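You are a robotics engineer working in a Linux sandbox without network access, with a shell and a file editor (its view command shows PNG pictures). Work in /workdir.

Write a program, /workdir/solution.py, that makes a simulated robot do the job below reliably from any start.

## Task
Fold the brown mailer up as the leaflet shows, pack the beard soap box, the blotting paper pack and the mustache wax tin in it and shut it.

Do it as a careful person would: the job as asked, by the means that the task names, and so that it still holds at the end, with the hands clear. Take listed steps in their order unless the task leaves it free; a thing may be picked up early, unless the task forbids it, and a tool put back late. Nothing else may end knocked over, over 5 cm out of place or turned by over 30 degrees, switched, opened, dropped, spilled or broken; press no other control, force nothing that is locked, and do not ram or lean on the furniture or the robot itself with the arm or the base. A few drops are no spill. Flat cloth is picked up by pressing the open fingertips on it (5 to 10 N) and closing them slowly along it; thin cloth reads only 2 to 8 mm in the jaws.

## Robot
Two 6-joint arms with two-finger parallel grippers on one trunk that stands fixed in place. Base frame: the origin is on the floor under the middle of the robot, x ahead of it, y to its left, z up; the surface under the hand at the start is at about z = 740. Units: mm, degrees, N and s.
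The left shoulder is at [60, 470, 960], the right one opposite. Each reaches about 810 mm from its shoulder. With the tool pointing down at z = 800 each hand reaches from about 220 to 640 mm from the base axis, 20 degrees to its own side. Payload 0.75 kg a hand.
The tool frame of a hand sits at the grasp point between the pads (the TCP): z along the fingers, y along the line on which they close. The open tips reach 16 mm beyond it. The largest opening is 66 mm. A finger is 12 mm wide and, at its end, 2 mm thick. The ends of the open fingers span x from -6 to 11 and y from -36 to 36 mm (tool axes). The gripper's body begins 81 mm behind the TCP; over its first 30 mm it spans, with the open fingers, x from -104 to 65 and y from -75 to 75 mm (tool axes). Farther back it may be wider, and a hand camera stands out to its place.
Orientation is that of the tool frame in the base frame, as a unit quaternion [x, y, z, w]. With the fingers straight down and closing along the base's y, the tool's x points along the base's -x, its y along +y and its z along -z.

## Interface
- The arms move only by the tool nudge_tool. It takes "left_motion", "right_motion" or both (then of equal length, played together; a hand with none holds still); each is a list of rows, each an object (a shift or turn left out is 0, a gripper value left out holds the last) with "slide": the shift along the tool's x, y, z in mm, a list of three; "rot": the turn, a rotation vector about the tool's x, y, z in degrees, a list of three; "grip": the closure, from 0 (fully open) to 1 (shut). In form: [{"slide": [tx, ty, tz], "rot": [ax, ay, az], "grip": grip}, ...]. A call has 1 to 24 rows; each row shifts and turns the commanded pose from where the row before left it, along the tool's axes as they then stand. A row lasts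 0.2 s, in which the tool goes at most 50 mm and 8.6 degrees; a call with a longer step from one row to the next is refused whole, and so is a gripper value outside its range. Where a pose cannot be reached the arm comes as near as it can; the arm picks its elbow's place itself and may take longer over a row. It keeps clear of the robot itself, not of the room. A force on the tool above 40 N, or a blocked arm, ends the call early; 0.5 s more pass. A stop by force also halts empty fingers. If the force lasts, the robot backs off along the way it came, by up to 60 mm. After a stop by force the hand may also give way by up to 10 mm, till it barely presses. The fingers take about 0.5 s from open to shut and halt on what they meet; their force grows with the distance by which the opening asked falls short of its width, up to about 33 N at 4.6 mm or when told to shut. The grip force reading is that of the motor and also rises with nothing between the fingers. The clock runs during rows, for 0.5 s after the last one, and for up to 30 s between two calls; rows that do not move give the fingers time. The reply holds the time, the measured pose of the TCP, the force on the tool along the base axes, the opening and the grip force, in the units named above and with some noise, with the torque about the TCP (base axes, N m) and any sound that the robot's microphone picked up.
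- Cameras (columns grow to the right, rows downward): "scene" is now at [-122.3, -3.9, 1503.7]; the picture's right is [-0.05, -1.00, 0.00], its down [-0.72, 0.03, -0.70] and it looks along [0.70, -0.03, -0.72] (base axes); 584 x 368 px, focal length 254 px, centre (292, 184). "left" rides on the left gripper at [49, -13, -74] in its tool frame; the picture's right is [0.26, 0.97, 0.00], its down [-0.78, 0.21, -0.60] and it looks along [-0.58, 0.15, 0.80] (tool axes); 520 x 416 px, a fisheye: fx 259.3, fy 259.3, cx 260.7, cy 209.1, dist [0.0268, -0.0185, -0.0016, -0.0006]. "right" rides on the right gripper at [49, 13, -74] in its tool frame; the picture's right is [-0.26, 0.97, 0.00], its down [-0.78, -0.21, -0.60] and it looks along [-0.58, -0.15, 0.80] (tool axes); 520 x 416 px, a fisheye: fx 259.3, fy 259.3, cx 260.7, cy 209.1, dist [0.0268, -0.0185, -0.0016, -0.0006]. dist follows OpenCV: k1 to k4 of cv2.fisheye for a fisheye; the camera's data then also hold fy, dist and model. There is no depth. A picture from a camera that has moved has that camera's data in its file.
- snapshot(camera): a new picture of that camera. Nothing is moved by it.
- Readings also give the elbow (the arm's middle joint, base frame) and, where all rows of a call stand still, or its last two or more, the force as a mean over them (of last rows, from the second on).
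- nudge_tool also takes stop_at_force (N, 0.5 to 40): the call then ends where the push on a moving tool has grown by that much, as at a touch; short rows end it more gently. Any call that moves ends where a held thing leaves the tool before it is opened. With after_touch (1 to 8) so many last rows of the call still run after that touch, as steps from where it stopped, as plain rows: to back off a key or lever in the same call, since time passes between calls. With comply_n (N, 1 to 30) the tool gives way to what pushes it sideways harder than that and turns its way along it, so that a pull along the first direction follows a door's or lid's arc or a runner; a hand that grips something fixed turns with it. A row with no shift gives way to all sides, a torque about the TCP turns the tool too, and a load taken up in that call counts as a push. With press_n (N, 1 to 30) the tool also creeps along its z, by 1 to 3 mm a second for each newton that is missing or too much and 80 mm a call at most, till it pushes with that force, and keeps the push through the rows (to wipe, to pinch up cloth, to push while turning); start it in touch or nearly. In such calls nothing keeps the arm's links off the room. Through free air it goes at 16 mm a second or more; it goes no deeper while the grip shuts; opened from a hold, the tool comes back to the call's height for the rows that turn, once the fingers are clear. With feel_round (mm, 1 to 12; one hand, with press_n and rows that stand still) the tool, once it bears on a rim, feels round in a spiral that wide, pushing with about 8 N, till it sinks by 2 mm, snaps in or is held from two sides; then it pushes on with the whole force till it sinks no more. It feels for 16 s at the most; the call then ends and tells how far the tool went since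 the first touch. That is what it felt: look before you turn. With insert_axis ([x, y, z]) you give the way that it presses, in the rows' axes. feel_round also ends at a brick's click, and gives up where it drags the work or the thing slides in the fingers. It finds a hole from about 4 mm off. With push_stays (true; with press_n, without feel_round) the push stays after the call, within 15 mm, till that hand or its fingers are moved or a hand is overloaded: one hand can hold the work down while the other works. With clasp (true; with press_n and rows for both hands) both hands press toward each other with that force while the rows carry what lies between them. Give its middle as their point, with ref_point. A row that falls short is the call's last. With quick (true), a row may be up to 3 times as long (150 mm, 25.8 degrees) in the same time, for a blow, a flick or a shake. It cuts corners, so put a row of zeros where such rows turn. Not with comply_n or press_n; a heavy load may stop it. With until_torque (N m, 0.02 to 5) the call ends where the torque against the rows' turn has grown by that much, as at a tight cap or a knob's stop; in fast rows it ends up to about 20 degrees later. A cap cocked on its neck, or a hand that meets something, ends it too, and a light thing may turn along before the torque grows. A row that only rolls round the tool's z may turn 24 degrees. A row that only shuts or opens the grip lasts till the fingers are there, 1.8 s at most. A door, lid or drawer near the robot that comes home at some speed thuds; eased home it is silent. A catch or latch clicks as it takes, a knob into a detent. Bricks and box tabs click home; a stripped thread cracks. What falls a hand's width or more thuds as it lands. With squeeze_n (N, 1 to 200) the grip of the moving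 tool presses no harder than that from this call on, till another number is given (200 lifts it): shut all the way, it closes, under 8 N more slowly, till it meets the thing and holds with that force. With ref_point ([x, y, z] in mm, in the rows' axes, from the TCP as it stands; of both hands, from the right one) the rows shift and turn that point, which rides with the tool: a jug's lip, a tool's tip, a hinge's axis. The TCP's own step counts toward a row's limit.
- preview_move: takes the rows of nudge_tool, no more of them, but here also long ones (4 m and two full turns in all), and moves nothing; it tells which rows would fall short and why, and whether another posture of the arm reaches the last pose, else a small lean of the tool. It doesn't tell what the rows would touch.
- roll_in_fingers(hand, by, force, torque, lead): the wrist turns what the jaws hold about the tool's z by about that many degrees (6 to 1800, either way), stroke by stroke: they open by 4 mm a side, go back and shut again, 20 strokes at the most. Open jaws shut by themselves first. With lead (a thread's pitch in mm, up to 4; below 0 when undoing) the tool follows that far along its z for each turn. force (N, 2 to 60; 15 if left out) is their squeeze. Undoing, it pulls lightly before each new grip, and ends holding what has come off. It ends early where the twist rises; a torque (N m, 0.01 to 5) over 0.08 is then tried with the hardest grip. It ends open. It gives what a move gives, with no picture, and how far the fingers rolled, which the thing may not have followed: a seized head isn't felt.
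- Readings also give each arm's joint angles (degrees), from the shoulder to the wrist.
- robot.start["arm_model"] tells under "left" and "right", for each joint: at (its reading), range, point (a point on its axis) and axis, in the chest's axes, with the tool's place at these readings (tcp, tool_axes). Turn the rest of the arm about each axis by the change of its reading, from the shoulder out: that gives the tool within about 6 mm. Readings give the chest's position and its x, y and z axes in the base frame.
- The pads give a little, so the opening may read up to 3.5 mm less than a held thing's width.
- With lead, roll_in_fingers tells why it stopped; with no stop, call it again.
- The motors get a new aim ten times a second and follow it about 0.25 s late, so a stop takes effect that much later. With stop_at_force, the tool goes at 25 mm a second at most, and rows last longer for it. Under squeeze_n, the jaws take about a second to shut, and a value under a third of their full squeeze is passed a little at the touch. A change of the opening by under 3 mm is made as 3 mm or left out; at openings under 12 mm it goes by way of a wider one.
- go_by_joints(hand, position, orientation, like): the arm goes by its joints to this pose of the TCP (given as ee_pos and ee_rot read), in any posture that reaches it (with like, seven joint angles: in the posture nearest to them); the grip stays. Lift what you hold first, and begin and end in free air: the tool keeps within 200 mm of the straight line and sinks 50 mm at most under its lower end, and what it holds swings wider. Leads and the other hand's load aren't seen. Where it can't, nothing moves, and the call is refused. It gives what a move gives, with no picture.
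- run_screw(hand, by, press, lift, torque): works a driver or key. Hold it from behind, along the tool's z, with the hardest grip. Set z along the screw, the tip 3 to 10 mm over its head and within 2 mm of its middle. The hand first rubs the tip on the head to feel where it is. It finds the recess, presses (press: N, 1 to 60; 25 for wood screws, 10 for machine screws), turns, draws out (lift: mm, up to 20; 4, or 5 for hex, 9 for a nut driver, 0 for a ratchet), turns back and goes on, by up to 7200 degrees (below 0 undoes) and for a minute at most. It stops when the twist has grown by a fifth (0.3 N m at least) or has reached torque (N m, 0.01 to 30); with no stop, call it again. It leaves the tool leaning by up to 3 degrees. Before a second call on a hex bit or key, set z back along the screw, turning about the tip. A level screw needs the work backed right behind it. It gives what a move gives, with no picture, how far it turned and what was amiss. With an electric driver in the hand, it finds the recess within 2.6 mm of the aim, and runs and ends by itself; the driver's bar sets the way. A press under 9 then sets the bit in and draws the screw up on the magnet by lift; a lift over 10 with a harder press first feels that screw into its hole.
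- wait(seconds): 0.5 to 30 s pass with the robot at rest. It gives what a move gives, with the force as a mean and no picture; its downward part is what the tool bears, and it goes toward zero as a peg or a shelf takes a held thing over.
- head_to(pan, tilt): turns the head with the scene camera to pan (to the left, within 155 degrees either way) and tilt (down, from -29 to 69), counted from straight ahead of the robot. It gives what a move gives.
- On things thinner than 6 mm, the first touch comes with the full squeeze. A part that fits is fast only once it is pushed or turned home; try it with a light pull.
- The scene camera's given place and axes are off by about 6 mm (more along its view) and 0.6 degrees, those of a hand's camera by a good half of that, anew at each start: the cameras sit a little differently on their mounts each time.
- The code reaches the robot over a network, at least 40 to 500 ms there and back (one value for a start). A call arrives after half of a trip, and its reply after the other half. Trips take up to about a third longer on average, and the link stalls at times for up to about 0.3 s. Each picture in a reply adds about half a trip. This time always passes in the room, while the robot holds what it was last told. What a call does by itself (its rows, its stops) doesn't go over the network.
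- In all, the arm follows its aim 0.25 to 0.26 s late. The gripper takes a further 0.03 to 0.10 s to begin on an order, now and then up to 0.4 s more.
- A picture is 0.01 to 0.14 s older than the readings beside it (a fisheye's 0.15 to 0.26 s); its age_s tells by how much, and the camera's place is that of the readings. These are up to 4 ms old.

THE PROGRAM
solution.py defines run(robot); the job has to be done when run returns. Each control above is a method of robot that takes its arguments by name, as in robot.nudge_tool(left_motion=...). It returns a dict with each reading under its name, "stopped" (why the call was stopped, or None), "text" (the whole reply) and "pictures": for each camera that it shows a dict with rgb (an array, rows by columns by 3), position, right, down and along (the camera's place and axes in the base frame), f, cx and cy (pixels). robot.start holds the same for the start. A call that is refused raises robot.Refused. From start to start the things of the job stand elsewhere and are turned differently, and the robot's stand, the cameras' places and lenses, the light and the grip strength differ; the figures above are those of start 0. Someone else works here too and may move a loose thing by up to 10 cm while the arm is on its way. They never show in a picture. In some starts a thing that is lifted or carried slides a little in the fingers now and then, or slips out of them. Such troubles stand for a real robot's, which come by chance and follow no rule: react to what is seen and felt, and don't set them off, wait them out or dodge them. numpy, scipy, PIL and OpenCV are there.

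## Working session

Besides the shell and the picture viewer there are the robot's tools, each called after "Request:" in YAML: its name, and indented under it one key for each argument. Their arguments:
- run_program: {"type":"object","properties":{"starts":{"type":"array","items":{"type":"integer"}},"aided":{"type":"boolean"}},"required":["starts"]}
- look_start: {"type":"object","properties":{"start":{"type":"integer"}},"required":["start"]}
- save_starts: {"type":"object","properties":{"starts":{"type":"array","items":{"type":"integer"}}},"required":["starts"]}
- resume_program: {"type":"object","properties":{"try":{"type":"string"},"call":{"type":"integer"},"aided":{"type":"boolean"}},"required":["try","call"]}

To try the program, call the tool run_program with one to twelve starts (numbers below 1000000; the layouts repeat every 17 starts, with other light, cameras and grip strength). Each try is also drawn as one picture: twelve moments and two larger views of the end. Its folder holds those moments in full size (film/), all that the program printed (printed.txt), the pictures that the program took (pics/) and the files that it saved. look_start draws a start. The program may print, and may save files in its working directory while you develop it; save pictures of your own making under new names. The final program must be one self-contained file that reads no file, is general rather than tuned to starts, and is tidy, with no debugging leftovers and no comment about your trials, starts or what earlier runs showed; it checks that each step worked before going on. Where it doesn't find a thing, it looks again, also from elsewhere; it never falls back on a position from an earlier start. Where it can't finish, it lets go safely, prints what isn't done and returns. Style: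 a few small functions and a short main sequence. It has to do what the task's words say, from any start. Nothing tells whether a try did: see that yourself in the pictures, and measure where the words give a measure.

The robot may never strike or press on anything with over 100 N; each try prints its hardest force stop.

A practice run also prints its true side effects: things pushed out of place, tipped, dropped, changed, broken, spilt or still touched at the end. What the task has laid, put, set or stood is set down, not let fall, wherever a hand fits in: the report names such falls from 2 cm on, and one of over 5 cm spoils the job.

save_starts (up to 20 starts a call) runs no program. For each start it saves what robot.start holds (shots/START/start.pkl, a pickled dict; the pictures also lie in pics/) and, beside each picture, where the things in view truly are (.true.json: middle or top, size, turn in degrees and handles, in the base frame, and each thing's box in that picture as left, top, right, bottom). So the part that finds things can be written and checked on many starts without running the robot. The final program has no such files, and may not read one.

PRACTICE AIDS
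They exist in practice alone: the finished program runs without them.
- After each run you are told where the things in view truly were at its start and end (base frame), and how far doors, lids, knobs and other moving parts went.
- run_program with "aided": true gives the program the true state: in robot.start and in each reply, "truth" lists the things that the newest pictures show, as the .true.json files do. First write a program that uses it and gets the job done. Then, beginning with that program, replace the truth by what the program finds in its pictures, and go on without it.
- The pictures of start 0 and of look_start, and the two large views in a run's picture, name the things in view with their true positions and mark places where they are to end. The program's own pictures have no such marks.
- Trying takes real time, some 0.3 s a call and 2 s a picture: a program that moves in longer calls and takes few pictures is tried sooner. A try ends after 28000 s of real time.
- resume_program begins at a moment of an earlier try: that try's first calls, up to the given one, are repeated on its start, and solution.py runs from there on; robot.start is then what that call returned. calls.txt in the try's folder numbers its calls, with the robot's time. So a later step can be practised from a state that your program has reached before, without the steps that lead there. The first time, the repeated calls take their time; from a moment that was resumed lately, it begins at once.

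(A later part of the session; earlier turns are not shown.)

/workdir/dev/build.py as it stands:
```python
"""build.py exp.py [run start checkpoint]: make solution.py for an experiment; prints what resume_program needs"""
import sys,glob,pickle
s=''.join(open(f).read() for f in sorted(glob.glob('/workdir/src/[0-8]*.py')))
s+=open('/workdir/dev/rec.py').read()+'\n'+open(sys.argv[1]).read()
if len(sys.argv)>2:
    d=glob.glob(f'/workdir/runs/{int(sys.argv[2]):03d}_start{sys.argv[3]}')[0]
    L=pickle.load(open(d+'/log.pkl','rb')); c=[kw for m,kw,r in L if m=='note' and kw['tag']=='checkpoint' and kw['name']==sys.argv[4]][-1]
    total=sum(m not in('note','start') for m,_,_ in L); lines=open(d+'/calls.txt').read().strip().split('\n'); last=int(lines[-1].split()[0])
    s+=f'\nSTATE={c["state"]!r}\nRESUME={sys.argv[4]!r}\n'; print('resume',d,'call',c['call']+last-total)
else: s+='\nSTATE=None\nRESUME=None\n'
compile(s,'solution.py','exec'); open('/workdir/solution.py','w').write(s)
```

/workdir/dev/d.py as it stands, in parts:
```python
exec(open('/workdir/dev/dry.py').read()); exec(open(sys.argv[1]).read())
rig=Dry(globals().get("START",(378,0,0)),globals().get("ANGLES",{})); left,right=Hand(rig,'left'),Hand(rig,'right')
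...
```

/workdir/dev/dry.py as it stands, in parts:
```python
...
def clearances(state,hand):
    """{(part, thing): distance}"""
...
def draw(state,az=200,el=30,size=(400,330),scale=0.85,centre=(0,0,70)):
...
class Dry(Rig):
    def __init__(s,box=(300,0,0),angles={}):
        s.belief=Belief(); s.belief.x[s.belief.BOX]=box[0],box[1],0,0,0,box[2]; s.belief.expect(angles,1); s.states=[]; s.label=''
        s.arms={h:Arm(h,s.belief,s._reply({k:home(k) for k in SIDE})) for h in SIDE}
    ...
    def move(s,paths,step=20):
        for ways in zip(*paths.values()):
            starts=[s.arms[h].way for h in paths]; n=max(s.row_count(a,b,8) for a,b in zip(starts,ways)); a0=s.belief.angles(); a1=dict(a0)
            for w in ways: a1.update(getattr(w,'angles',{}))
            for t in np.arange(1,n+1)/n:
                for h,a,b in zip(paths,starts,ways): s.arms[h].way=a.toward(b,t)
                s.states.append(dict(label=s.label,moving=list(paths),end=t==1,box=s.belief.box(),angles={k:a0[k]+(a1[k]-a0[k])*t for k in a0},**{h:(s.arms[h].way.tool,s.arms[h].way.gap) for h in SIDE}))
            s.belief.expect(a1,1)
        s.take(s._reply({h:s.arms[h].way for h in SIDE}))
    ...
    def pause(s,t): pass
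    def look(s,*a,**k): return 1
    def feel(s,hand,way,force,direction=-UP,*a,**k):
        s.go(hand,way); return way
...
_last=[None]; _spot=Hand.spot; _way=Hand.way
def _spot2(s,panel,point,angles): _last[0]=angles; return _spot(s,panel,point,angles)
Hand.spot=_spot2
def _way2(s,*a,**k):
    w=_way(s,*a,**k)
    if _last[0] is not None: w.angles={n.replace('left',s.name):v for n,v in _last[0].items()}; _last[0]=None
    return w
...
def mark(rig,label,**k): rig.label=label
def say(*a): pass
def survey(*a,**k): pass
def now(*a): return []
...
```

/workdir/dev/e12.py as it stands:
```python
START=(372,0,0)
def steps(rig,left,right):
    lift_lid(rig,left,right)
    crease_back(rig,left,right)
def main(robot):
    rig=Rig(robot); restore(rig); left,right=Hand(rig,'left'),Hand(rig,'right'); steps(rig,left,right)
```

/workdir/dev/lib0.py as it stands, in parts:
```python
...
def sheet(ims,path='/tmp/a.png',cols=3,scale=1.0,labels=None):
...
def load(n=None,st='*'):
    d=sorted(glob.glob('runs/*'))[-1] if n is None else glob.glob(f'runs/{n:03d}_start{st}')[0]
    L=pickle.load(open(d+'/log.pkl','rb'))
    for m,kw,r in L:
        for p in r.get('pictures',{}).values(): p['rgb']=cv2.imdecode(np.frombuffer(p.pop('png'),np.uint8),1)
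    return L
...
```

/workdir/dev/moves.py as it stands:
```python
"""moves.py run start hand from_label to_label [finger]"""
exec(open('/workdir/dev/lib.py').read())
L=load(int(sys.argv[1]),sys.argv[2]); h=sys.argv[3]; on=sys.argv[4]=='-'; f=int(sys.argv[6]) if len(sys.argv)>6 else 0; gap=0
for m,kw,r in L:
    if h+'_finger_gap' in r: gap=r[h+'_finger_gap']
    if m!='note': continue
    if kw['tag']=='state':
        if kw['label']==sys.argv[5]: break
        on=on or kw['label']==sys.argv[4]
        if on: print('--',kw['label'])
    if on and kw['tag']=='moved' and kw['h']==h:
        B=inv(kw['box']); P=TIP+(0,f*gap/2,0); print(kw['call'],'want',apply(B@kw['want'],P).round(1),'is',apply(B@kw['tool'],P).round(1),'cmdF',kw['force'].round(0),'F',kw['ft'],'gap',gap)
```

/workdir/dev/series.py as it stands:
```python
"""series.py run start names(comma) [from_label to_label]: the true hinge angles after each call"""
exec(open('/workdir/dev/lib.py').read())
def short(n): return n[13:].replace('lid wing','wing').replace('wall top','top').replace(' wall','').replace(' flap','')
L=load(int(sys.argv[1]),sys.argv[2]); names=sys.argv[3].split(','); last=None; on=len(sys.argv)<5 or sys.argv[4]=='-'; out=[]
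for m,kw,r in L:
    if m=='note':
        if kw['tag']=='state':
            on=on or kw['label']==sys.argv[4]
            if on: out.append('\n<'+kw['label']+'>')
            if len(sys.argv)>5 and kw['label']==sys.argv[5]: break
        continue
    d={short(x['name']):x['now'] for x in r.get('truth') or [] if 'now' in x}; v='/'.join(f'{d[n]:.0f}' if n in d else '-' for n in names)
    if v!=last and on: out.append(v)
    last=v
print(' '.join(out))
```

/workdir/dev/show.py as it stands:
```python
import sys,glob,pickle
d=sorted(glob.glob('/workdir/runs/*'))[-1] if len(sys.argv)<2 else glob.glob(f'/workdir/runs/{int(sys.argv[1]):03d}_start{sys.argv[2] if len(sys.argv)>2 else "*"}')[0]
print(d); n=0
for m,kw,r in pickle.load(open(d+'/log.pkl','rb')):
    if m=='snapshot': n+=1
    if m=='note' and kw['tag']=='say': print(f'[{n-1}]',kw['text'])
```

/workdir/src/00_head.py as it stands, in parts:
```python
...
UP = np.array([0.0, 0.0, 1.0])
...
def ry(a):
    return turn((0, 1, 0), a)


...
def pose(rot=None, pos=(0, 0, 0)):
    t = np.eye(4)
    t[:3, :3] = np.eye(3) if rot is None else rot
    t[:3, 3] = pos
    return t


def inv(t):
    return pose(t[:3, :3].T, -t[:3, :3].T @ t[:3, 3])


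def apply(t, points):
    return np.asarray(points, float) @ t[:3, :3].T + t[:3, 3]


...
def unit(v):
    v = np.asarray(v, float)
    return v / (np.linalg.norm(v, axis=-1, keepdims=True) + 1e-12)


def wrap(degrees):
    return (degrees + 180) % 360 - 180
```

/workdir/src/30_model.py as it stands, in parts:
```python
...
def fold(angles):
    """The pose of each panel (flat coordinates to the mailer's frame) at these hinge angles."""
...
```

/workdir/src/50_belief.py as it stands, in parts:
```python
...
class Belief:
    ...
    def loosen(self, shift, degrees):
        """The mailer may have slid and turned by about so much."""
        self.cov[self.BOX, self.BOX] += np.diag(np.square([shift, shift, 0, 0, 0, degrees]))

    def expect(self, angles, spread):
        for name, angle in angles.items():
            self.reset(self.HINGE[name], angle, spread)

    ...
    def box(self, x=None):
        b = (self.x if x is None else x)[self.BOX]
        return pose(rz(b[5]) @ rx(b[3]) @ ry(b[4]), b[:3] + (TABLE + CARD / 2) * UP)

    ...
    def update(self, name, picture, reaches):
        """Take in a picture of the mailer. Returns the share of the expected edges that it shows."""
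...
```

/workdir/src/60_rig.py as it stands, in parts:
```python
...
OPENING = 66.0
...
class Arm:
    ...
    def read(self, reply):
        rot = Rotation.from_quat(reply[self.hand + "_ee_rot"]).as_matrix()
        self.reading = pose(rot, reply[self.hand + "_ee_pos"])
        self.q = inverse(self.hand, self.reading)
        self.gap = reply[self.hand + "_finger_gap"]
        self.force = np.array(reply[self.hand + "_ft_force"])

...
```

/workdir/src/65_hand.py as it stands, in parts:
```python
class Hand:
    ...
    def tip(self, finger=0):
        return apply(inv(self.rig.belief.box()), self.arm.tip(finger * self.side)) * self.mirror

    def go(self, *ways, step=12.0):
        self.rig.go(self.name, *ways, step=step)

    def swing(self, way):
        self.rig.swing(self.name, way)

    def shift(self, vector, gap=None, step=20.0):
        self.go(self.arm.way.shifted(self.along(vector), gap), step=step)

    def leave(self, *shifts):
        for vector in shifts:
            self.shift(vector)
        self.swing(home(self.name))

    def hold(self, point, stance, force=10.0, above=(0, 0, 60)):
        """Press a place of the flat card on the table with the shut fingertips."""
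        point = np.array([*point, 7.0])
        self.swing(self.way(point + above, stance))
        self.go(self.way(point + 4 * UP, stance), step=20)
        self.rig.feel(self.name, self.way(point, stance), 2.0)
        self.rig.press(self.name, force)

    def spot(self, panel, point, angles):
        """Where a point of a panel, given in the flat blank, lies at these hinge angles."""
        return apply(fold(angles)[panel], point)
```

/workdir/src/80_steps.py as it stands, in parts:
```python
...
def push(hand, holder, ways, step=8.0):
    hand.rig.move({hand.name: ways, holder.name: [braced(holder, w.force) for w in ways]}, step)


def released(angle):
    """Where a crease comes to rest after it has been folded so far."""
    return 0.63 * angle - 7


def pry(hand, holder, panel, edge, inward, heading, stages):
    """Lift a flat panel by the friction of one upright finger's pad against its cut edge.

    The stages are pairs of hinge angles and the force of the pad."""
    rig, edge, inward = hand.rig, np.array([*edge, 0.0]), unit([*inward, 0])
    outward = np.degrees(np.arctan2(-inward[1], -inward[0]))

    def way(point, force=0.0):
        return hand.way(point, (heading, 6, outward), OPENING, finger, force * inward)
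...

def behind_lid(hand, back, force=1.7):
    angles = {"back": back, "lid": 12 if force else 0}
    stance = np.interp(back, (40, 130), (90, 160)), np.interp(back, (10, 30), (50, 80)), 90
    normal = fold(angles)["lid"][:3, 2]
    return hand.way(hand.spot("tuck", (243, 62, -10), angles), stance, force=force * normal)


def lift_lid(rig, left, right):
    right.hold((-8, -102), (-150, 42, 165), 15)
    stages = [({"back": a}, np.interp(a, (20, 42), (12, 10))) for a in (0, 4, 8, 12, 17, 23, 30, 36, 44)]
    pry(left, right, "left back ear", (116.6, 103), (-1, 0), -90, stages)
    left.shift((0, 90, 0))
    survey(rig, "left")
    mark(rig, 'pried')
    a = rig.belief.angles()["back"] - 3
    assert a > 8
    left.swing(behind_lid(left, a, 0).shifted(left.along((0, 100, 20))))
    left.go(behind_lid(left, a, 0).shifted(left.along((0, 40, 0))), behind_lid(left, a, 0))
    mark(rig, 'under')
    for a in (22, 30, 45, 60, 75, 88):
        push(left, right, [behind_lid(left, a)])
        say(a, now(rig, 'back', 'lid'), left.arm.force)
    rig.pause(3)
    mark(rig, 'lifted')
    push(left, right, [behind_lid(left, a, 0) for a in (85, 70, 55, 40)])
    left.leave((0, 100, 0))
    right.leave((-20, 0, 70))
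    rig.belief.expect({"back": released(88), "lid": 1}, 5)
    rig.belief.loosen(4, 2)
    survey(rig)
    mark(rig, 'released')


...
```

```bash
cd /workdir; python3 - <<'EOF'
s=open('src/80_steps.py').read()
i=s.index('def pry('); j=s.index('def behind_lid')
s=s[:i]+'''def pry(hand, holder, panel, edge, inward, heading, stages, force, base="floor"):
    """Lift a flat panel through stages of hinge angles by the friction of one fingertip against its cut edge."""
    rig, edge, inward = hand.rig, np.array([*edge, 0.0]), unit([*inward, 0])
    outward = np.degrees(np.arctan2(-inward[1], -inward[0]))

    def way(point, force=0.0):
        return hand.way(point, (heading, 6, outward), OPENING, finger, force * inward)

    finger, outside = np.sign(wrap(heading - outward)), edge - 5 * inward
    hand.swing(way(outside + 60 * UP))
    hand.go(way(outside + 25 * UP))
    rig.belief.loosen(3, 1)
    rig.look(hand.name)
    hand.go(way(outside + 9 * UP))
    rig.feel(hand.name, way(outside + 4 * UP), 2.0)
    level = (hand.tip(finger)[2] + 0.5) * UP
    hand.go(way(edge + level), way(edge + level, 2), step=2)
    for angles in [{}] + stages:
        push(hand, holder, [way(hand.spot(panel, edge, angles, base) + level, force)], step=3)
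        say(list(angles.values()), now(rig, *stages[0]), hand.tip(finger), hand.arm.force, holder.arm.force)
    rig.pause(3)
    mark(rig, 'pry ' + panel)
    half = {name: angle / 2 for name, angle in angles.items()}
    push(hand, holder, [way(hand.spot(panel, edge, half, base) - 5 * inward)], step=5)
    hand.shift(-20 * inward + 50 * UP)
    rig.belief.expect({name: max(0, released(angle)) for name, angle in angles.items()}, 5)
    rig.belief.loosen(4, 1.5)


'''+s[j:]
i=s.index('def lift_lid'); j=s.index("    mark(rig, 'pried')")
s=s[:i]+'''def break_back(rig, left, right):
    right.hold((88, 0), (180, 35, 90), 16)
    stages = [{"back": a, "front": min(7, 0.4 * a)} for a in (3, 7, 12, 17, 25, 35, 45, 55)]
    pry(left, right, "front", (-119.4, 25), (1, 0), -90, stages, 7.5, base="back")
    left.leave()
    right.shift((0, 20, 70))


def lift_lid(rig, left, right):
    right.hold((-30, -5), (-90, 35, 90), 15)
    survey(rig)
'''+s[j:]
s=s.replace("right.leave((-20, 0, 70))","right.leave((0, 20, 70))").replace("(22, 30, 45, 60, 75, 88)","(30, 45, 60, 75, 88, 94)").replace("released(88)","released(94)")
open('src/80_steps.py','w').write(s)
s=open('src/65_hand.py').read()
s=s.replace('''angles):
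        """Where a point of a panel, given in the flat blank, lies at these hinge angles."""
        return apply(fold(angles)[panel], point)''','''angles, base="floor"):
        """Where a point of a panel, given in the flat blank, lies at these hinge angles."""
        poses = fold(angles)
        return apply(inv(poses[base]) @ poses[panel], point)''')
open('src/65_hand.py','w').write(s)
s=open('dev/dry.py').read()
s=s.replace("def _spot2(s,panel,point,angles): _last[0]=angles; return _spot(s,panel,point,angles)","def _spot2(s,panel,point,angles,base='floor'): _last[0]=dict(angles,base=base); return _spot(s,panel,point,angles,base)")
s=s.replace("w.angles={n.replace('left',s.name):v for n,v in _last[0].items()};","w.base=_last[0].pop('base'); w.angles={n.replace('left',s.name):v for n,v in _last[0].items()};")
s=s.replace("for w in ways: a1.update(getattr(w,'angles',{}))","for w in ways: a1.update(getattr(w,'angles',{})); s.base=getattr(w,'base',s.base)")
s=s.replace("box=s.belief.box(),angles={k:a0[k]+(a1[k]-a0[k])*t for k in a0},","angles=(A:={k:a0[k]+(a1[k]-a0[k])*t for k in a0}),box=s.belief.box()@inv(fold(A)[s.base]),")
s=s.replace("s.states=[]; s.label=''","s.states=[]; s.label=''; s.base='floor'").replace("def survey(*a,**k): pass","def survey(rig,*a,**k): rig.base='floor'")
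open('dev/dry.py','w').write(s)
EOF
sed -i 's/^    lift_lid(rig,left,right)/    break_back(rig,left,right); lift_lid(rig,left,right)/' dev/e12.py
dev/dd dev/e12.py | head -9;  python3 dev/build.py dev/e12.py 19 15 bench
```

```text
 [0-168] l: reach 547 roll -7..-0 bend 51..80 twist 28..160 r: reach 532 roll 1..42 bend 41..80 twist 12..25
     l:tip+/front 3@158
pry front [169-287] l: reach 543 roll -6..0 bend 62..81 twist 26..158 r: reach 532 roll 38..58 bend 25..46 twist 12..104
     l:tip+/front 0@171, r:f+/floor 0@282, r:f-/floor 0@281, r:f-/front 0@282, r:d405/Router 0@284, r:d405/Rfront ear 0@284, r:rail/front 0@285, r:d405/Rtop 0@285, r:d405/Rinner 0@286, r:motor/Rfront ear 3@287
pried [288-364] l: reach 585 roll 1..81 bend 65..80 twist -117..23
under [365-400] l: reach 581 roll 82..107 bend 63..67 twist -119..-99 r: reach 450 roll 58..58 bend 25..25 twist 92..92
     l:f-/lid 3@380, r:rail/lid 0@399
lifted [401-554] l: reach 557 roll 0..106 bend 63..81 twist -125..26 r: reach 450 roll 0..58 bend 25..81 twist 26..102
     r:rail/lid 0@401, l:f-/lid 3@423
resume /workdir/runs/019_start15 call 122
```

```bash
cd /workdir; sed -i 's/    right.shift((0, 20, 70))$/    right.leave((0, 20, 90))/; s/right.hold((-30, -5), (-90, 35, 90), 15)/right.hold((-36, -5), (-90, 35, 90), 15, (0, 0, 110))/' src/80_steps.py; dev/dd dev/e12.py | head -9 | tail -7;  python3 dev/build.py dev/e12.py 19 15 bench
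```

```text
pry front [169-377] l: reach 543 roll -6..0 bend 62..81 twist 26..158 r: reach 532 roll 0..59 bend 25..81 twist 12..113
     l:tip+/front 0@171, r:tip-/front 1@371, r:f+/floor 0@372, r:f-/floor 0@371, r:f-/front 0@371, r:d405/Rfront ear 0@374, r:d405/Router 0@374, r:d405/Rtop 0@375, r:rail/front 0@375, r:d405/Rinner 0@377, r:motor/Rfront ear 0@377
pried [378-454] l: reach 585 roll 1..81 bend 65..80 twist -117..23
under [455-490] l: reach 581 roll 82..107 bend 63..67 twist -119..-99 r: reach 446 roll 59..59 bend 25..25 twist 91..91
     l:f-/lid 3@470, r:rail/lid 0@490
lifted [491-644] l: reach 557 roll 0..106 bend 63..81 twist -125..26 r: reach 446 roll 0..59 bend 25..81 twist 26..102
     r:rail/lid 4@491, l:f-/lid 3@513
resume /workdir/runs/019_start15 call 122
```

Request:
resume_program:
  try: "019_start15"
  call: 122
  aided: true

```text
start 15: the program ran to its end; ended at 274 s after 50 calls; force stops 0; side effects: worder box is still touched; picture: runs/029_start15/film.png
truly, at the start (base frame, mm): brown mailer middle [318.0, -7.0, 741.0], turned -86.0 degrees; beard soap box middle [407.0, 363.0, 750.0], turned -117.0 degrees; brown mailer inside top [322.0, -7.0, 743.0], turned -86.0 degrees; blotting paper pack middle [553.0, 312.0, 749.0], turned 105.0 degrees; mustache wax tin middle [384.0, -289.0, 749.0], turned -163.0 degrees; brown mailer left inner wall middle [305.0, 186.0, 741.0], turned to 0.0 degrees (shut 90.0, open 0.0); brown mailer left wall top middle [307.0, 152.0, 741.0], turned to 0.0 degrees (shut 90.0, open 0.0); brown mailer right front ear middle [239.0, -128.0, 741.0], turned to -0.0 degrees (shut 90.0, open 0.0); brown mailer right outer wall middle [326.0, -132.0, 741.0], turned to -0.0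 degrees (shut 90.0, open 0.0); brown mailer left back ear middle [397.0, 113.0, 741.0], turned to 0.0 degrees (shut 90.0, open 0.0); brown mailer front wall middle [230.0, -13.0, 741.0], turned to 0.0 degrees (shut 90.0, open 0.0); brown mailer left outer wall middle [309.0, 117.0, 741.0], turned to -0.0 degrees (shut 90.0, open 0.0); brown mailer right wall top middle [328.0, -167.0, 741.0], turned to 0.0 degrees (shut 90.0, open 0.0); brown mailer right inner wall middle [331.0, -201.0, 741.0], turned to 0.0 degrees (shut 90.0, open 0.0); brown mailer right back ear middle [412.0, -116.0, 741.0], turned to 0.0 degrees (shut 90.0, open 0.0); brown mailer left lid wing middle [485.0, 109.0, 741.0], turned to 0.0 degrees (shut 90.0, open 0.0)
truly, at the end (base frame, mm): brown mailer middle [370.0, -9.0, 741.0], turned -89.0 degrees; beard soap box middle [407.0, 363.0, 750.0], turned -117.0 degrees; brown mailer inside top [374.0, -9.0, 743.0], turned -89.0 degrees; blotting paper pack middle [553.0, 312.0, 749.0], turned 105.0 degrees; mustache wax tin middle [384.0, -289.0, 749.0], turned -163.0 degrees; brown mailer front wall middle [282.0, -11.0, 742.0], turned to 0.0 degrees (shut 90.0, open 0.0); brown mailer back wall middle [458.0, -8.0, 744.0], turned to 4.5 degrees (shut 90.0, open 0.0); brown mailer left front ear middle [282.0, 104.0, 742.0], turned to 0.0 degrees (shut 90.0, open 0.0); brown mailer left outer wall middle [368.0, 116.0, 742.0], turned to 0.3 degrees (shut 90.0, open 0.0); brown mailer right front ear middle [284.0, -125.0, 742.0], turned to 0.0 degrees (shut 90.0, open 0.0); brown mailer right outer wall middle [371.0, -134.0, 742.0], turned to 0.3 degrees (shut 90.0, open 0.0); brown mailer left wall top middle [368.0, 150.0, 742.0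], turned to 0.4 degrees (shut 90.0, open 0.0); brown mailer left back ear middle [455.0, 106.0, 744.0], turned to 0.1 degrees (shut 90.0, open 0.0); brown mailer right back ear middle [458.0, -123.0, 744.0], turned to 0.1 degrees (shut 90.0, open 0.0); brown mailer left inner wall middle [367.0, 185.0, 742.0], turned to -0.0 degrees (shut 90.0, open 0.0); brown mailer right inner wall middle [372.0, -204.0, 742.0], turned to -0.0 degrees (shut 90.0, open 0.0)
truly, parts that move: brown mailer left inner wall turns from 90 (shut) to 0 (open) degrees: 0 at the start, 0 to 0 on the way, -0 at the end; brown mailer left wall top turns from 90 (shut) to 0 (open) degrees: 0 at the start, 0 to 0.4 on the way, 0.4 at the end; brown mailer right front ear turns from 90 (shut) to 0 (open) degrees: -0 at the start, -0 to -0 on the way, 0 at the end; brown mailer right outer wall turns from 90 (shut) to 0 (open) degrees: -0 at the start, -0 to 0.7 on the way, 0.3 at the end; brown mailer left back ear turns from 90 (shut) to 0 (open) degrees: 0 at the start, 0 to 0.1 on the way, 0.1 at the end; brown mailer front wall turns from 90 (shut) to 0 (open) degrees: 0 at the start, 0 to 7.8 on the way, 0 at the end; brown mailer left outer wall turns from 90 (shut) to 0 (open) degrees: -0 at the start, -0 to 0.7 on the way, 0.3 at the end; brown mailer right wall top turns from 90 (shut) to 0 (open) degrees: 0 at the start, 0 to 0.5 on the way, 0.4 at the end
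```

```bash
cd /workdir; python3 dev/show.py | sed 's/np.float64//g'
```

```text
/workdir/runs/029_start15
[0] [] [-0.0, -0.0] [-118.8   26.    -0.5] [-10.9   4.9   2.7] [ 5.4 -1.  15.9]
[0] [3, 1.2000000000000002] [2.7, 0.4] [-118.    25.     8.5] [-9.3 -0.6 -3. ] [ 5.   1.1 13.2]
[0] [7, 2.8000000000000003] [6.5, 2.7] [-116.9   25.2   22.7] [-7.2  0.8 -1.7] [ 4.9 -0.2 12.5]
[0] [12, 4.800000000000001] [11.3, 5.3] [-113.9   25.    40.4] [-8.9  0.2 -2.2] [ 5.1 -0.3 13.3]
[0] [17, 6.800000000000001] [16.3, 7.5] [-108.6   25.1   57.8] [-8.5  0.7 -0.4] [ 4.3  0.  13.6]
[0] [25, 7] [25.2, 7.8] [-97.3  24.5  83.5] [-7.6  0.2  1. ] [ 4.3 -0.3 13.7]
[0] [35, 7] [3.5, -0.0] [-53.8  36.2 108.9] [-0.1 -0.2 -2.4] [ 3.3 -0.8 15.7]
[0] [45, 7] [3.6, -0.0] [-32.4  38.1 130.7] [-3.2  3.2 -0.4] [ 3.4 -1.6 13.7]
[0] [55, 7] [3.6, -0.0] [ -8.6  38.6 149.4] [-2.5  4.1 -0.6] [ 4.  -0.2 15.3]
[1] T pry front back 4 | box 373 -4 745 0 4 bel [373.1  -0.9   0.2] F [-2  3  0] [ 4 -1 15]
[2] JUMPED
[2] shares 0.93
[3] T pried back 4 | box 370 -9 741 1 0 bel [369.4  -7.7   0.9] F [ 2 -1  0] [-4 -4 14]
[3] ERR ['main:983', 'steps:980', 'lift_lid:867'] AssertionError()
```

```bash
cd /workdir; python3 - <<'EOF'
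s=open('src/80_steps.py').read()
i=s.index('def pry('); j=s.index('def behind_lid')
s=s[:i]+'''def pry(hand, holder, panel, edge, inward, heading, shape, angles, force, base="floor"):
    """Lift a flat panel with one upright finger against its cut edge; shape(angle) gives the hinge angles.

    The first stroke holds by friction alone and leaves the edge a little up; the second gets under it."""
    rig, edge, inward = hand.rig, np.array([*edge, 0.0]), unit([*inward, 0])
    outward = np.degrees(np.arctan2(-inward[1], -inward[0]))

    def way(point, force=0.0):
        return hand.way(point, (heading, 6, outward), OPENING, finger, force * inward)

    def stage(angle, depth, force):
        point = hand.spot(panel, edge, shape(angle), base)
        return way(point + (level - min(depth, point[2] / 2)) * UP - (force == 0) * 6 * inward, force)

    finger, outside = np.sign(wrap(heading - outward)), edge - 5 * inward
    hand.swing(way(outside + 60 * UP))
    hand.go(way(outside + 25 * UP))
    rig.belief.loosen(3, 1)
    rig.look(hand.name)
    for top, depth in zip(angles, (0, 10)):
        hand.go(way(outside + 9 * UP))
        rig.feel(hand.name, way(outside + 4 * UP), 2.0)
        level = hand.tip(finger)[2] + 0.4
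        hand.go(stage(0, 0, 0.1), stage(0, 0, 2), step=2)
        push(hand, holder, [stage(0, 0, force)])
        say(now(rig, *shape(0)), hand.tip(finger), hand.arm.force, holder.arm.force)
        push(hand, holder, [stage(a, depth, force if a < 30 else min(force, 7)) for a in np.linspace(0, top, 9)[1:]], step=5)
        say(top, now(rig, *shape(0)), hand.tip(finger), hand.arm.force, holder.arm.force)
        rig.pause(3)
        say(now(rig, *shape(0)))
        push(hand, holder, [stage(top, depth, 0), stage(0.6 * top, depth, 0), stage(0.3 * top, depth, 0)], step=10)
    mark(rig, 'pry ' + panel)
    hand.shift(-15 * inward + 70 * UP)
    rig.belief.expect({name: max(0, released(angle)) for name, angle in shape(top).items()}, 5)
    rig.belief.loosen(4, 1.5)


'''+s[j:]
i=s.index('    stages = [{"back": a, "front"'); j=s.index("    left.leave()\n    right.leave((0, 20, 90))")
s=s[:i]+'''    pry(left, right, "front", (-119.4, 25), (1, 0), -90, lambda a: {"back": a, "front": min(7, 0.4 * a)}, (23, 55), 8, "back")
'''+s[j:]
open('src/80_steps.py','w').write(s)
EOF
dev/dd dev/e12.py | head -3;  python3 dev/build.py dev/e12.py 19 15 bench
```

```text
 [0-220] l: reach 544 roll -7..-0 bend 51..80 twist 28..160 r: reach 532 roll 1..42 bend 41..80 twist 12..25
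     l:tip+/front 0@178, l:tip-/front 0@173, l:f+/front 3@181
pry front [221-421] l: reach 497 roll -6..0 bend 58..81 twist 26..159 r: reach 531 roll 0..59 bend 25..81 twist 13..113
resume /workdir/runs/019_start15 call 122
```

Request:
resume_program:
  try: "019_start15"
  call: 122
  aided: true

```text
start 15: the program ran to its end; ended at 405 s after 107 calls; force stops 0; side effects: worder box front is still touched; picture: runs/030_start15/film.png
truly, at the start (base frame, mm): brown mailer middle [318.0, -7.0, 741.0], turned -86.0 degrees; beard soap box middle [407.0, 363.0, 750.0], turned -117.0 degrees; brown mailer inside top [322.0, -7.0, 743.0], turned -86.0 degrees; blotting paper pack middle [553.0, 312.0, 749.0], turned 105.0 degrees; mustache wax tin middle [384.0, -289.0, 749.0], turned -163.0 degrees; brown mailer left inner wall middle [305.0, 186.0, 741.0], turned to 0.0 degrees (shut 90.0, open 0.0); brown mailer left wall top middle [307.0, 152.0, 741.0], turned to 0.0 degrees (shut 90.0, open 0.0); brown mailer right front ear middle [239.0, -128.0, 741.0], turned to -0.0 degrees (shut 90.0, open 0.0); brown mailer right outer wall middle [326.0, -132.0, 741.0], turned to -0.0 degrees (shut 90.0, open 0.0); brown mailer left back ear middle [397.0, 113.0, 741.0], turned to 0.0 degrees (shut 90.0, open 0.0); brown mailer front wall middle [230.0, -13.0, 741.0], turned to 0.0 degrees (shut 90.0, open 0.0); brown mailer left outer wall middle [309.0, 117.0, 741.0], turned to -0.0 degrees (shut 90.0, open 0.0); brown mailer right wall top middle [328.0, -167.0, 741.0], turned to 0.0 degrees (shut 90.0, open 0.0); brown mailer right inner wall middle [331.0, -201.0, 741.0], turned to 0.0 degrees (shut 90.0, open 0.0); brown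 mailer right back ear middle [412.0, -116.0, 741.0], turned to 0.0 degrees (shut 90.0, open 0.0); brown mailer left lid wing middle [485.0, 109.0, 741.0], turned to 0.0 degrees (shut 90.0, open 0.0)
truly, at the end (base frame, mm): brown mailer middle [449.0, -321.0, 928.0], turned -82.0 degrees; beard soap box middle [407.0, 363.0, 750.0], turned -117.0 degrees; brown mailer inside top [453.0, -319.0, 928.0], turned -82.0 degrees; blotting paper pack middle [553.0, 312.0, 749.0], turned 105.0 degrees; mustache wax tin middle [384.0, -289.0, 749.0], turned -163.0 degrees; brown mailer right front ear middle [370.0, -384.0, 1031.0], turned to -0.5 degrees (shut 90.0, open 0.0); brown mailer front wall middle [361.0, -326.0, 932.0], turned to 1.4 degrees (shut 90.0, open 0.0); brown mailer right outer wall middle [457.0, -384.0, 1035.0], turned to -0.7 degrees (shut 90.0, open 0.0); brown mailer right wall top middle [460.0, -402.0, 1065.0], turned to 0.4 degrees (shut 90.0, open 0.0); brown mailer right inner wall middle [462.0, -419.0, 1095.0], turned to -0.0 degrees (shut 90.0, open 0.0); brown mailer right back ear middle [518.0, -349.0, 1039.0], turned to -1.3 degrees (shut 90.0, open 0.0); brown mailer back wall middle [510.0, -290.0, 941.0], turned to 78.9 degrees (shut 90.0, open 0.0); brown mailer right lid wing middle [524.0, -268.0, 1075.0], turned to -1.0 degrees (shut 90.0, open 0.0); brown mailer left front ear middle [355.0, -267.0, 833.0], turned to 1.2 degrees (shut 90.0, open 0.0); brown mailer lid middle [517.0, -216.0, 984.0], turned to 7.7 degrees (shut 90.0, open 0.0); brown mailer left outer wall middle [441.0, -257.0, 821.0], turned to 2.4 degrees (shut 90.0, open 0.0)
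truly, parts that move: brown mailer left inner wall turns from 90 (shut) to 0 (open) degrees: 0 at the start, 0 to 0 on the way, -0 at the end; brown mailer left wall top turns from 90 (shut) to 0 (open) degrees: 0 at the start, 0 to 0.4 on the way, 0.3 at the end; brown mailer right front ear turns from 90 (shut) to 0 (open) degrees: -0 at the start, -0.5 to 0.2 on the way, -0.5 at the end; brown mailer right outer wall turns from 90 (shut) to 0 (open) degrees: -0 at the start, -0.7 to 1.4 on the way, -0.7 at the end; brown mailer left back ear turns from 90 (shut) to 0 (open) degrees: 0 at the start, -8.3 to 0.1 on the way, -1.3 at the end; brown mailer front wall turns from 90 (shut) to 0 (open) degrees: 0 at the start, -5.2 to 10.6 on the way, 1.4 at the end; brown mailer left outer wall turns from 90 (shut) to 0 (open) degrees: -0 at the start, -0.7 to 2.4 on the way, 2.4 at the end; brown mailer right wall top turns from 90 (shut) to 0 (open) degrees: 0 at the start, 0 to 0.5 on the way, 0.4 at the end
```

```bash
cd /workdir; python3 dev/show.py | sed 's/np.float64//g'
```

```text
/workdir/runs/030_start15
[0] [0.0, 0.1] [-118.9   25.9   -0.8] [-11.8   4.6   2.4] [ 4.5 -0.3 14.5]
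[0] 23 [23.2, 7.8] [-100.6   24.6   77. ] [-8.3  1.3  0. ] [ 3.4 -1.3 14.6]
[0] [23.8, 7.8]
[0] [2.6, -0.1] [-117.3   25.5   -0.2] [-10.7   2.9   1.9] [ 7.2  1.5 14.3]
[0] 55 [62.0, 5.9] [-15.8  35.9 140.1] [-4.1  2.9  0. ] [ 4.6  0.9 16.7]
[0] [62.3, 5.9]
[1] T pry front back 25 | box 379 -4 765 0 25 bel [373.   -0.8   0.2] F [0 0 1] [-1  0 15]
[2] JUMPED
[2] shares 0.86
[3] T pried back 25 | box 367 -13 741 1 0 bel [366.2 -11.2   0.8] F [ 1 -1  0] [-2 -3 14]
[4] T under back 25 | box 367 -13 741 0 0 bel [366.2 -11.2   0.8] F [-5  4  2] [-2 -2 14]
[4] 30 [38.5, 1.8] [ 5.4 -1.  -3. ]
[4] 45 [51.1, 4.5] [ 4.2 -0.4 -3.8]
[4] 60 [63.1, 7.1] [ 4.8  1.  -2.9]
[4] 75 [78.8, 7.2] [ 4.5  0.7 -3.8]
[4] 88 [92.8, 6.9] [ 4.   0.9 -3. ]
[4] 94 [89.6, 14.7] [ 7.3 -0.3 -3.1]
[5] T lifted back 90 lid 15 | box 367 -11 743 1 1 bel [366.2 -11.2   0.8] F [ 6  0 -5] [-5 -4 15]
[6] shares 0.93
[7] T released  | box 365 -15 741 1 0 bel [365.1 -13.    1.2] F [ 2 -1  0] [3 2 0]
[7] 55 [58.5, 1.1, -2.0] [ 3.7 -0.6 -1.2]
[7] 70 [72.9, 2.8, -1.2] [ 3.9 -0.8 -1.5]
[7] 85 [85.8, 4.8, 1.8] [ 3.4 -0.5 -1.3]
[7] 100 [98.0, 5.8, 5.4] [ 2.4 -1.6 -1.3]
[7] 115 [115.9, 5.8, 7.1] [ 3.3 -1.3 -1.4]
[7] 130 [None, 6.2, 3.0] [0.7 0.5 1.9]
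[7] 140 [None, 13.6, 8.0] [ 1.3 -0.7  2.8]
[7] 148 [None, 19.7, 10.6] [ 2.8 -1.2  5.2]
[8] T over front 10 lid 19 LbackE -8 Rwing -13 | box 362 -14 767 2 18 bel [365.1 -13.    1.2] F [2 0 4] [-2 -3 19]
[9] JUMPED
[9] shares 0.03
[10] T back back 79 lid 8 Louter 2 | box 449 -321 928 8 60 bel [ 449. -321.    8.] F [2 0 0] [ 1  0 -2]
```

```bash
cd /workdir; python3 dev/view.py 30 15 lifted,lifted@scene,over,over@scene "200,30;90,5" 0.85; python3 dev/series.py 30 15 "back,lid,front,right wing,left back ear" released back
```

```text
<released> 44/1/1/0/- 44/1/-0/0/- 44/-/-0/0/- 44/-/-2/0/- -/1/-2/-/0 44/1/-2/-/0 58/1/-2/-/0 73/3/-1/-/0 86/5/2/-/0 98/6/5/-/0 116/6/7/0/0 -/6/3/0/-0 -/14/8/0/-3 -/20/11/-12/-6 -/19/10/-13/-8 
<over> -/10/-5/-1/-1 83/8/-2/-/-1 82/8/-2/-/-1 82/8/-2/-1/- 80/8/-2/-1/- 79/8/1/-1/- 
<back>
```

View /tmp/a.png

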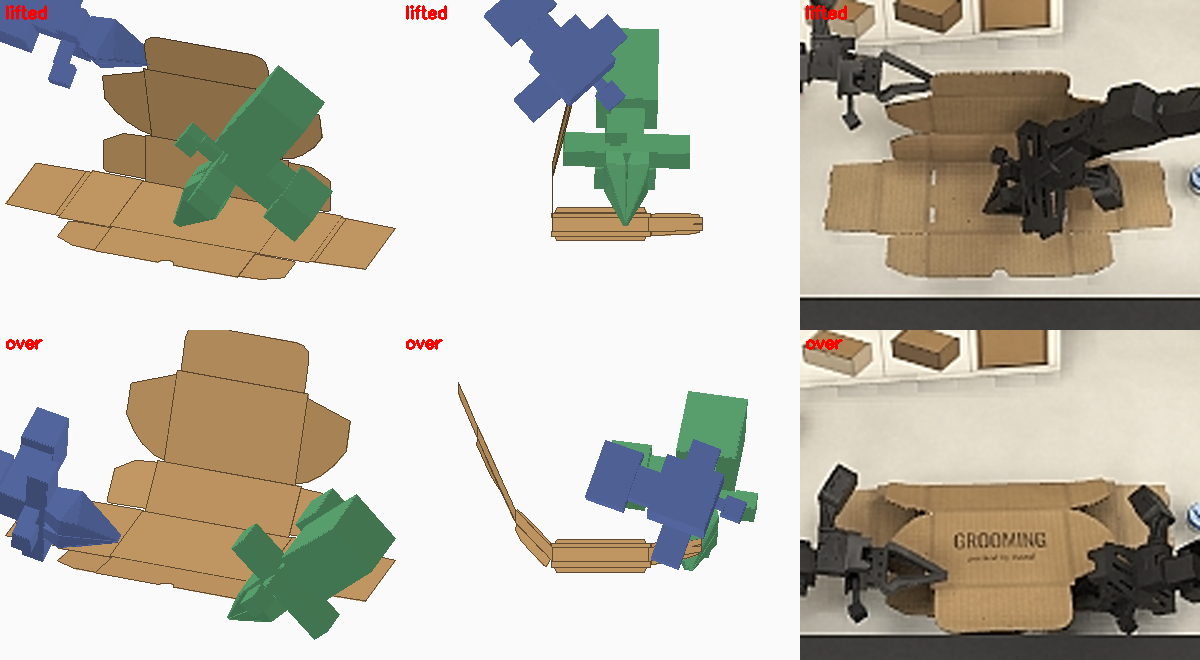

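```bash
cd /workdir; ls runs/030_start15/film; python3 - <<'EOF'
exec(open('/workdir/dev/lib.py').read())
from PIL import Image
fs=sorted(glob.glob('runs/030_start15/film/*'))
print([Image.open(f).size for f in fs][-3:])
sheet([np.array(Image.open(f).convert('RGB').resize((520,390))) for f in fs[-4:-1]],cols=3)
EOF
python3 dev/moves.py 30 15 right released back | cut -c1-140 | tail -22
```

```text
00_185s.png
01_197s.png
02_223s.png
03_249s.png
04_279s.png
05_288s.png
06_313s.png
07_335s.png
08_355s.png
09_382s.png
10_404s.png
11_405s.png
[(640, 400), (640, 400), (640, 400)]
-- released
79 want [-108.  -80.   67.] is [-107.6  -81.    63.3] cmdF [0. 0. 0.] F [0.8, -1.0, 1.1] gap 0.0
80 want [-108.  -80.   11.] is [-108.6  -80.5    7.1] cmdF [0. 0. 0.] F [-1.1, -1.1, 1.5] gap 0.0
81 want [-108.  -80.    7.] is [-108.   -79.7    3.8] cmdF [0. 0. 0.] F [-0.1, -1.5, 3.3] gap 0.0
82 want [-108.   -80.     6.3] is [-107.3  -78.9    3.7] cmdF [0. 0. 0.] F [-0.3, -1.0, 3.8] gap 0.0
83 want [-108.   -80.     5.6] is [-107.2  -78.7    3.7] cmdF [0. 0. 0.] F [-2.4, -0.9, 4.4] gap 0.0
84 want [-108.   -80.     4.9] is [-107.   -78.     3.4] cmdF [0. 0. 0.] F [-0.2, -0.6, 5.9] gap 0.0
85 want [-108.   -80.     4.9] is [-106.6  -77.7    3.1] cmdF [ 0.  0. -5.] F [-1.1, -2.0, 8.6] gap 0.0
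86 want [-108.   -80.     4.9] is [-106.5  -77.7    2.8] cmdF [ 0.  0. -8.] F [-0.1, 1.8, 10.0] gap 0.0
87 want [-108.   -80.     4.9] is [-106.6  -77.6    2.4] cmdF [  0.   0. -10.] F [0.2, -0.6, 16.0] gap 0.0
90 want [-108.   -80.     4.9] is [-106.7  -77.5    2.8] cmdF [  1.   0. -10.] F [-5.0, -6.0, 23.1] gap 0.0
91 want [-108.   -80.     4.9] is [-106.7  -77.4    3. ] cmdF [  1.   0. -10.] F [-3.8, -6.3, 21.7] gap 0.0
92 want [-108.   -80.     4.9] is [-106.6  -77.4    3.1] cmdF [  1.   0. -10.] F [-4.0, -5.0, 20.8] gap 0.0
93 want [-108.   -80.     4.9] is [-106.5  -77.3    3.1] cmdF [  1.   0. -10.] F [-3.6, -4.5, 22.0] gap 0.0
94 want [-108.   -80.     4.9] is [-106.4  -77.2    3.2] cmdF [  1.   0. -10.] F [-4.1, -5.1, 21.5] gap 0.0
95 want [-108.   -80.     4.9] is [-106.3  -77.2    3. ] cmdF [  1.   0. -10.] F [-3.9, -3.9, 18.6] gap 0.0
96 want [-108.   -80.     4.9] is [-106.2  -77.2    3. ] cmdF [  0.   0. -10.] F [-3.8, -5.6, 21.6] gap 0.0
97 want [-108.   -80.     4.9] is [-106.2  -77.1    3.1] cmdF [  0.   0. -10.] F [-2.7, -5.5, 21.2] gap 0.0
-- over
101 want [-108.   -80.     4.9] is [-105.9  -77.     3. ] cmdF [  0.   0. -10.] F [-1.8, -2.0, 18.2] gap 0.0
104 want [-108.  -140.    54.9] is [-106.8 -140.1   53.9] cmdF [0. 0. 0.] F [1.5, 1.8, -2.4] gap 0.0
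105 want [ -22.  -316.6  258.6] is [ -23.3 -315.8  259.5] cmdF [0. 0. 0.] F [0.9, 0.3, -1.8] gap 65.5
```

View /tmp/a.png

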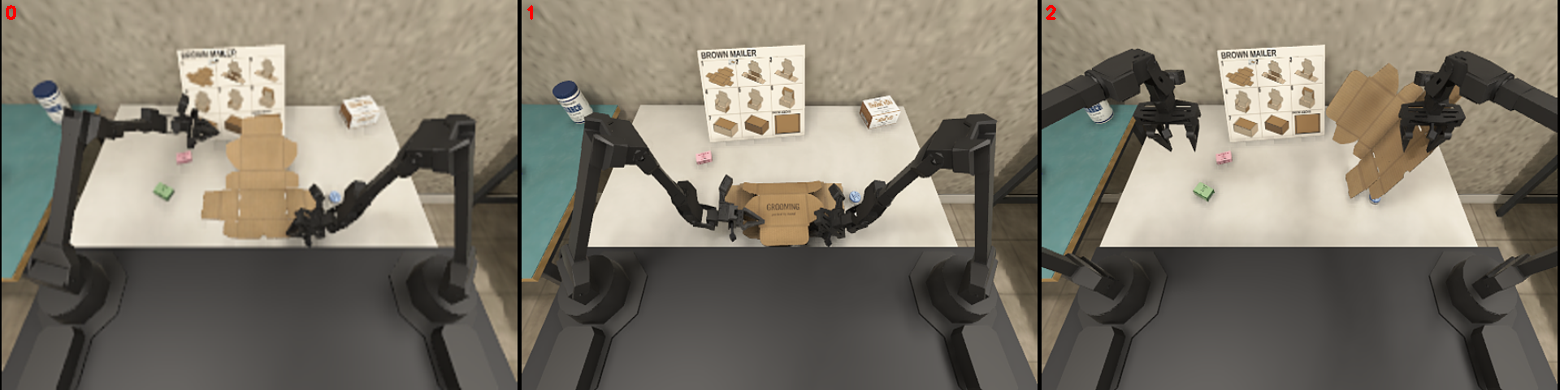

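```bash
cd /workdir; python3 - <<'EOF'
exec(open('/workdir/dev/dry.py').read())
L=load(30,'15'); n=0
for m,kw,r in L:
    if m in('note','start'): continue
    n+=1
    if n>=96:
        T={t['name'][13:]:t for t in r.get('truth') or []}
        print(n,m,list(kw)[:2],{k:(T[k]['centre'],T[k].get('tilt')) for k in ('','right inner wall') if k in T}, np.round(r['right_ee_pos']),r['right_ft_force'])
S=[kw for m,kw,r in L if m=='note' and kw['tag']=='state' and kw['label']=='over'][0]; S['angles']['back']=138
print({k:round(v) for k,v in clearances(S,'right').items()})
sheet([draw(S,a,e,scale=1.1,centre=(-40,-120,50)) for a,e in((180,5),(270,5),(230,50))],cols=3)
EOF
```

```text
96 nudge_tool ['left_motion', 'right_motion'] {'': ([363.0, -14.0, 764.0], 15)} [ 258. -103.  756.] [-3.8, -5.6, 21.6]
97 nudge_tool ['left_motion', 'right_motion'] {'': ([362.0, -14.0, 767.0], 18)} [ 258. -103.  756.] [-2.7, -5.5, 21.2]
98 wait ['seconds'] {'': ([362.0, -14.0, 767.0], 18)} [ 258. -103.  756.] [-2.3, -3.3, 19.0]Traceback (most recent call last):
  File "<stdin>", line 8, in <module>
KeyError: 'right_ee_pos'
```

View /tmp/a.png

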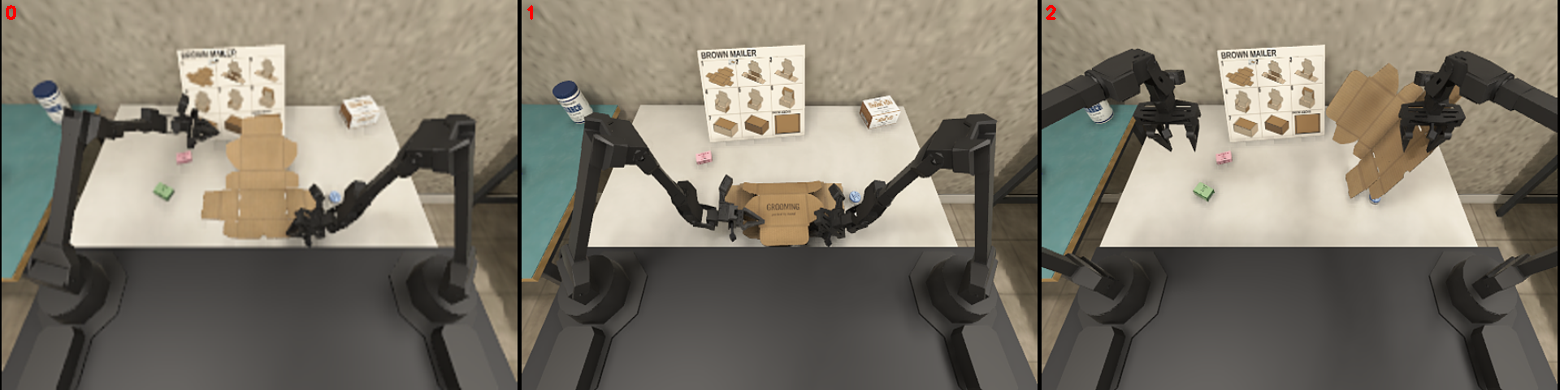

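```bash
cd /workdir; python3 - <<'EOF'
exec(open('/workdir/dev/dry.py').read())
L=load(30,'15'); n=0
for m,kw,r in L:
    if m in('note','start'): continue
    n+=1
    if n>=99 and m!='snapshot':
        T={t['name'][13:]:t for t in r.get('truth') or []}
        print(n,{k:(T[k]['centre'],T[k].get('tilt')) for k in ('','right inner wall') if k in T})
S=[kw for m,kw,r in L if m=='note' and kw['tag']=='state' and kw['label']=='over'][0]; S['angles']['back']=138; S['box']=S['box']@pose(ry(-18))
print({k:round(v) for k,v in clearances(S,'right').items()})
EOF
```

```text
100 {'': ([365.0, -14.0, 751.0], 2), 'right inner wall': ([370.0, -208.0, 749.0], None)}
101 {'': ([365.0, -14.0, 755.0], 6), 'right inner wall': ([370.0, -208.0, 753.0], None)}
102 {'': ([365.0, -14.0, 755.0], 6), 'right inner wall': ([370.0, -208.0, 753.0], None)}
103 {'': ([365.0, -14.0, 755.0], 6), 'right inner wall': ([370.0, -208.0, 754.0], None)}
104 {'': ([368.0, -80.0, 785.0], 14), 'right inner wall': ([367.0, -269.0, 830.0], None)}
105 {'': ([449.0, -321.0, 927.0], 59), 'right inner wall': ([462.0, -420.0, 1094.0], None)}
{('tip+', 'front'): 0, ('f+', 'front'): 7, ('tip-', 'front'): 0, ('f-', 'front'): 2, ('tip+', 'right front ear'): 10, ('f+', 'right front ear'): 10, ('tip-', 'right front ear'): 4, ('f-', 'right front ear'): 3, ('f+', 'right wing'): 3, ('rail', 'right wing'): 7, ('tip+', 'table'): 4, ('f+', 'table'): 11, ('tip-', 'table'): 2, ('f-', 'table'): 6, ('rail', 'table'): 8, ('eye', 'platform'): 8}
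```

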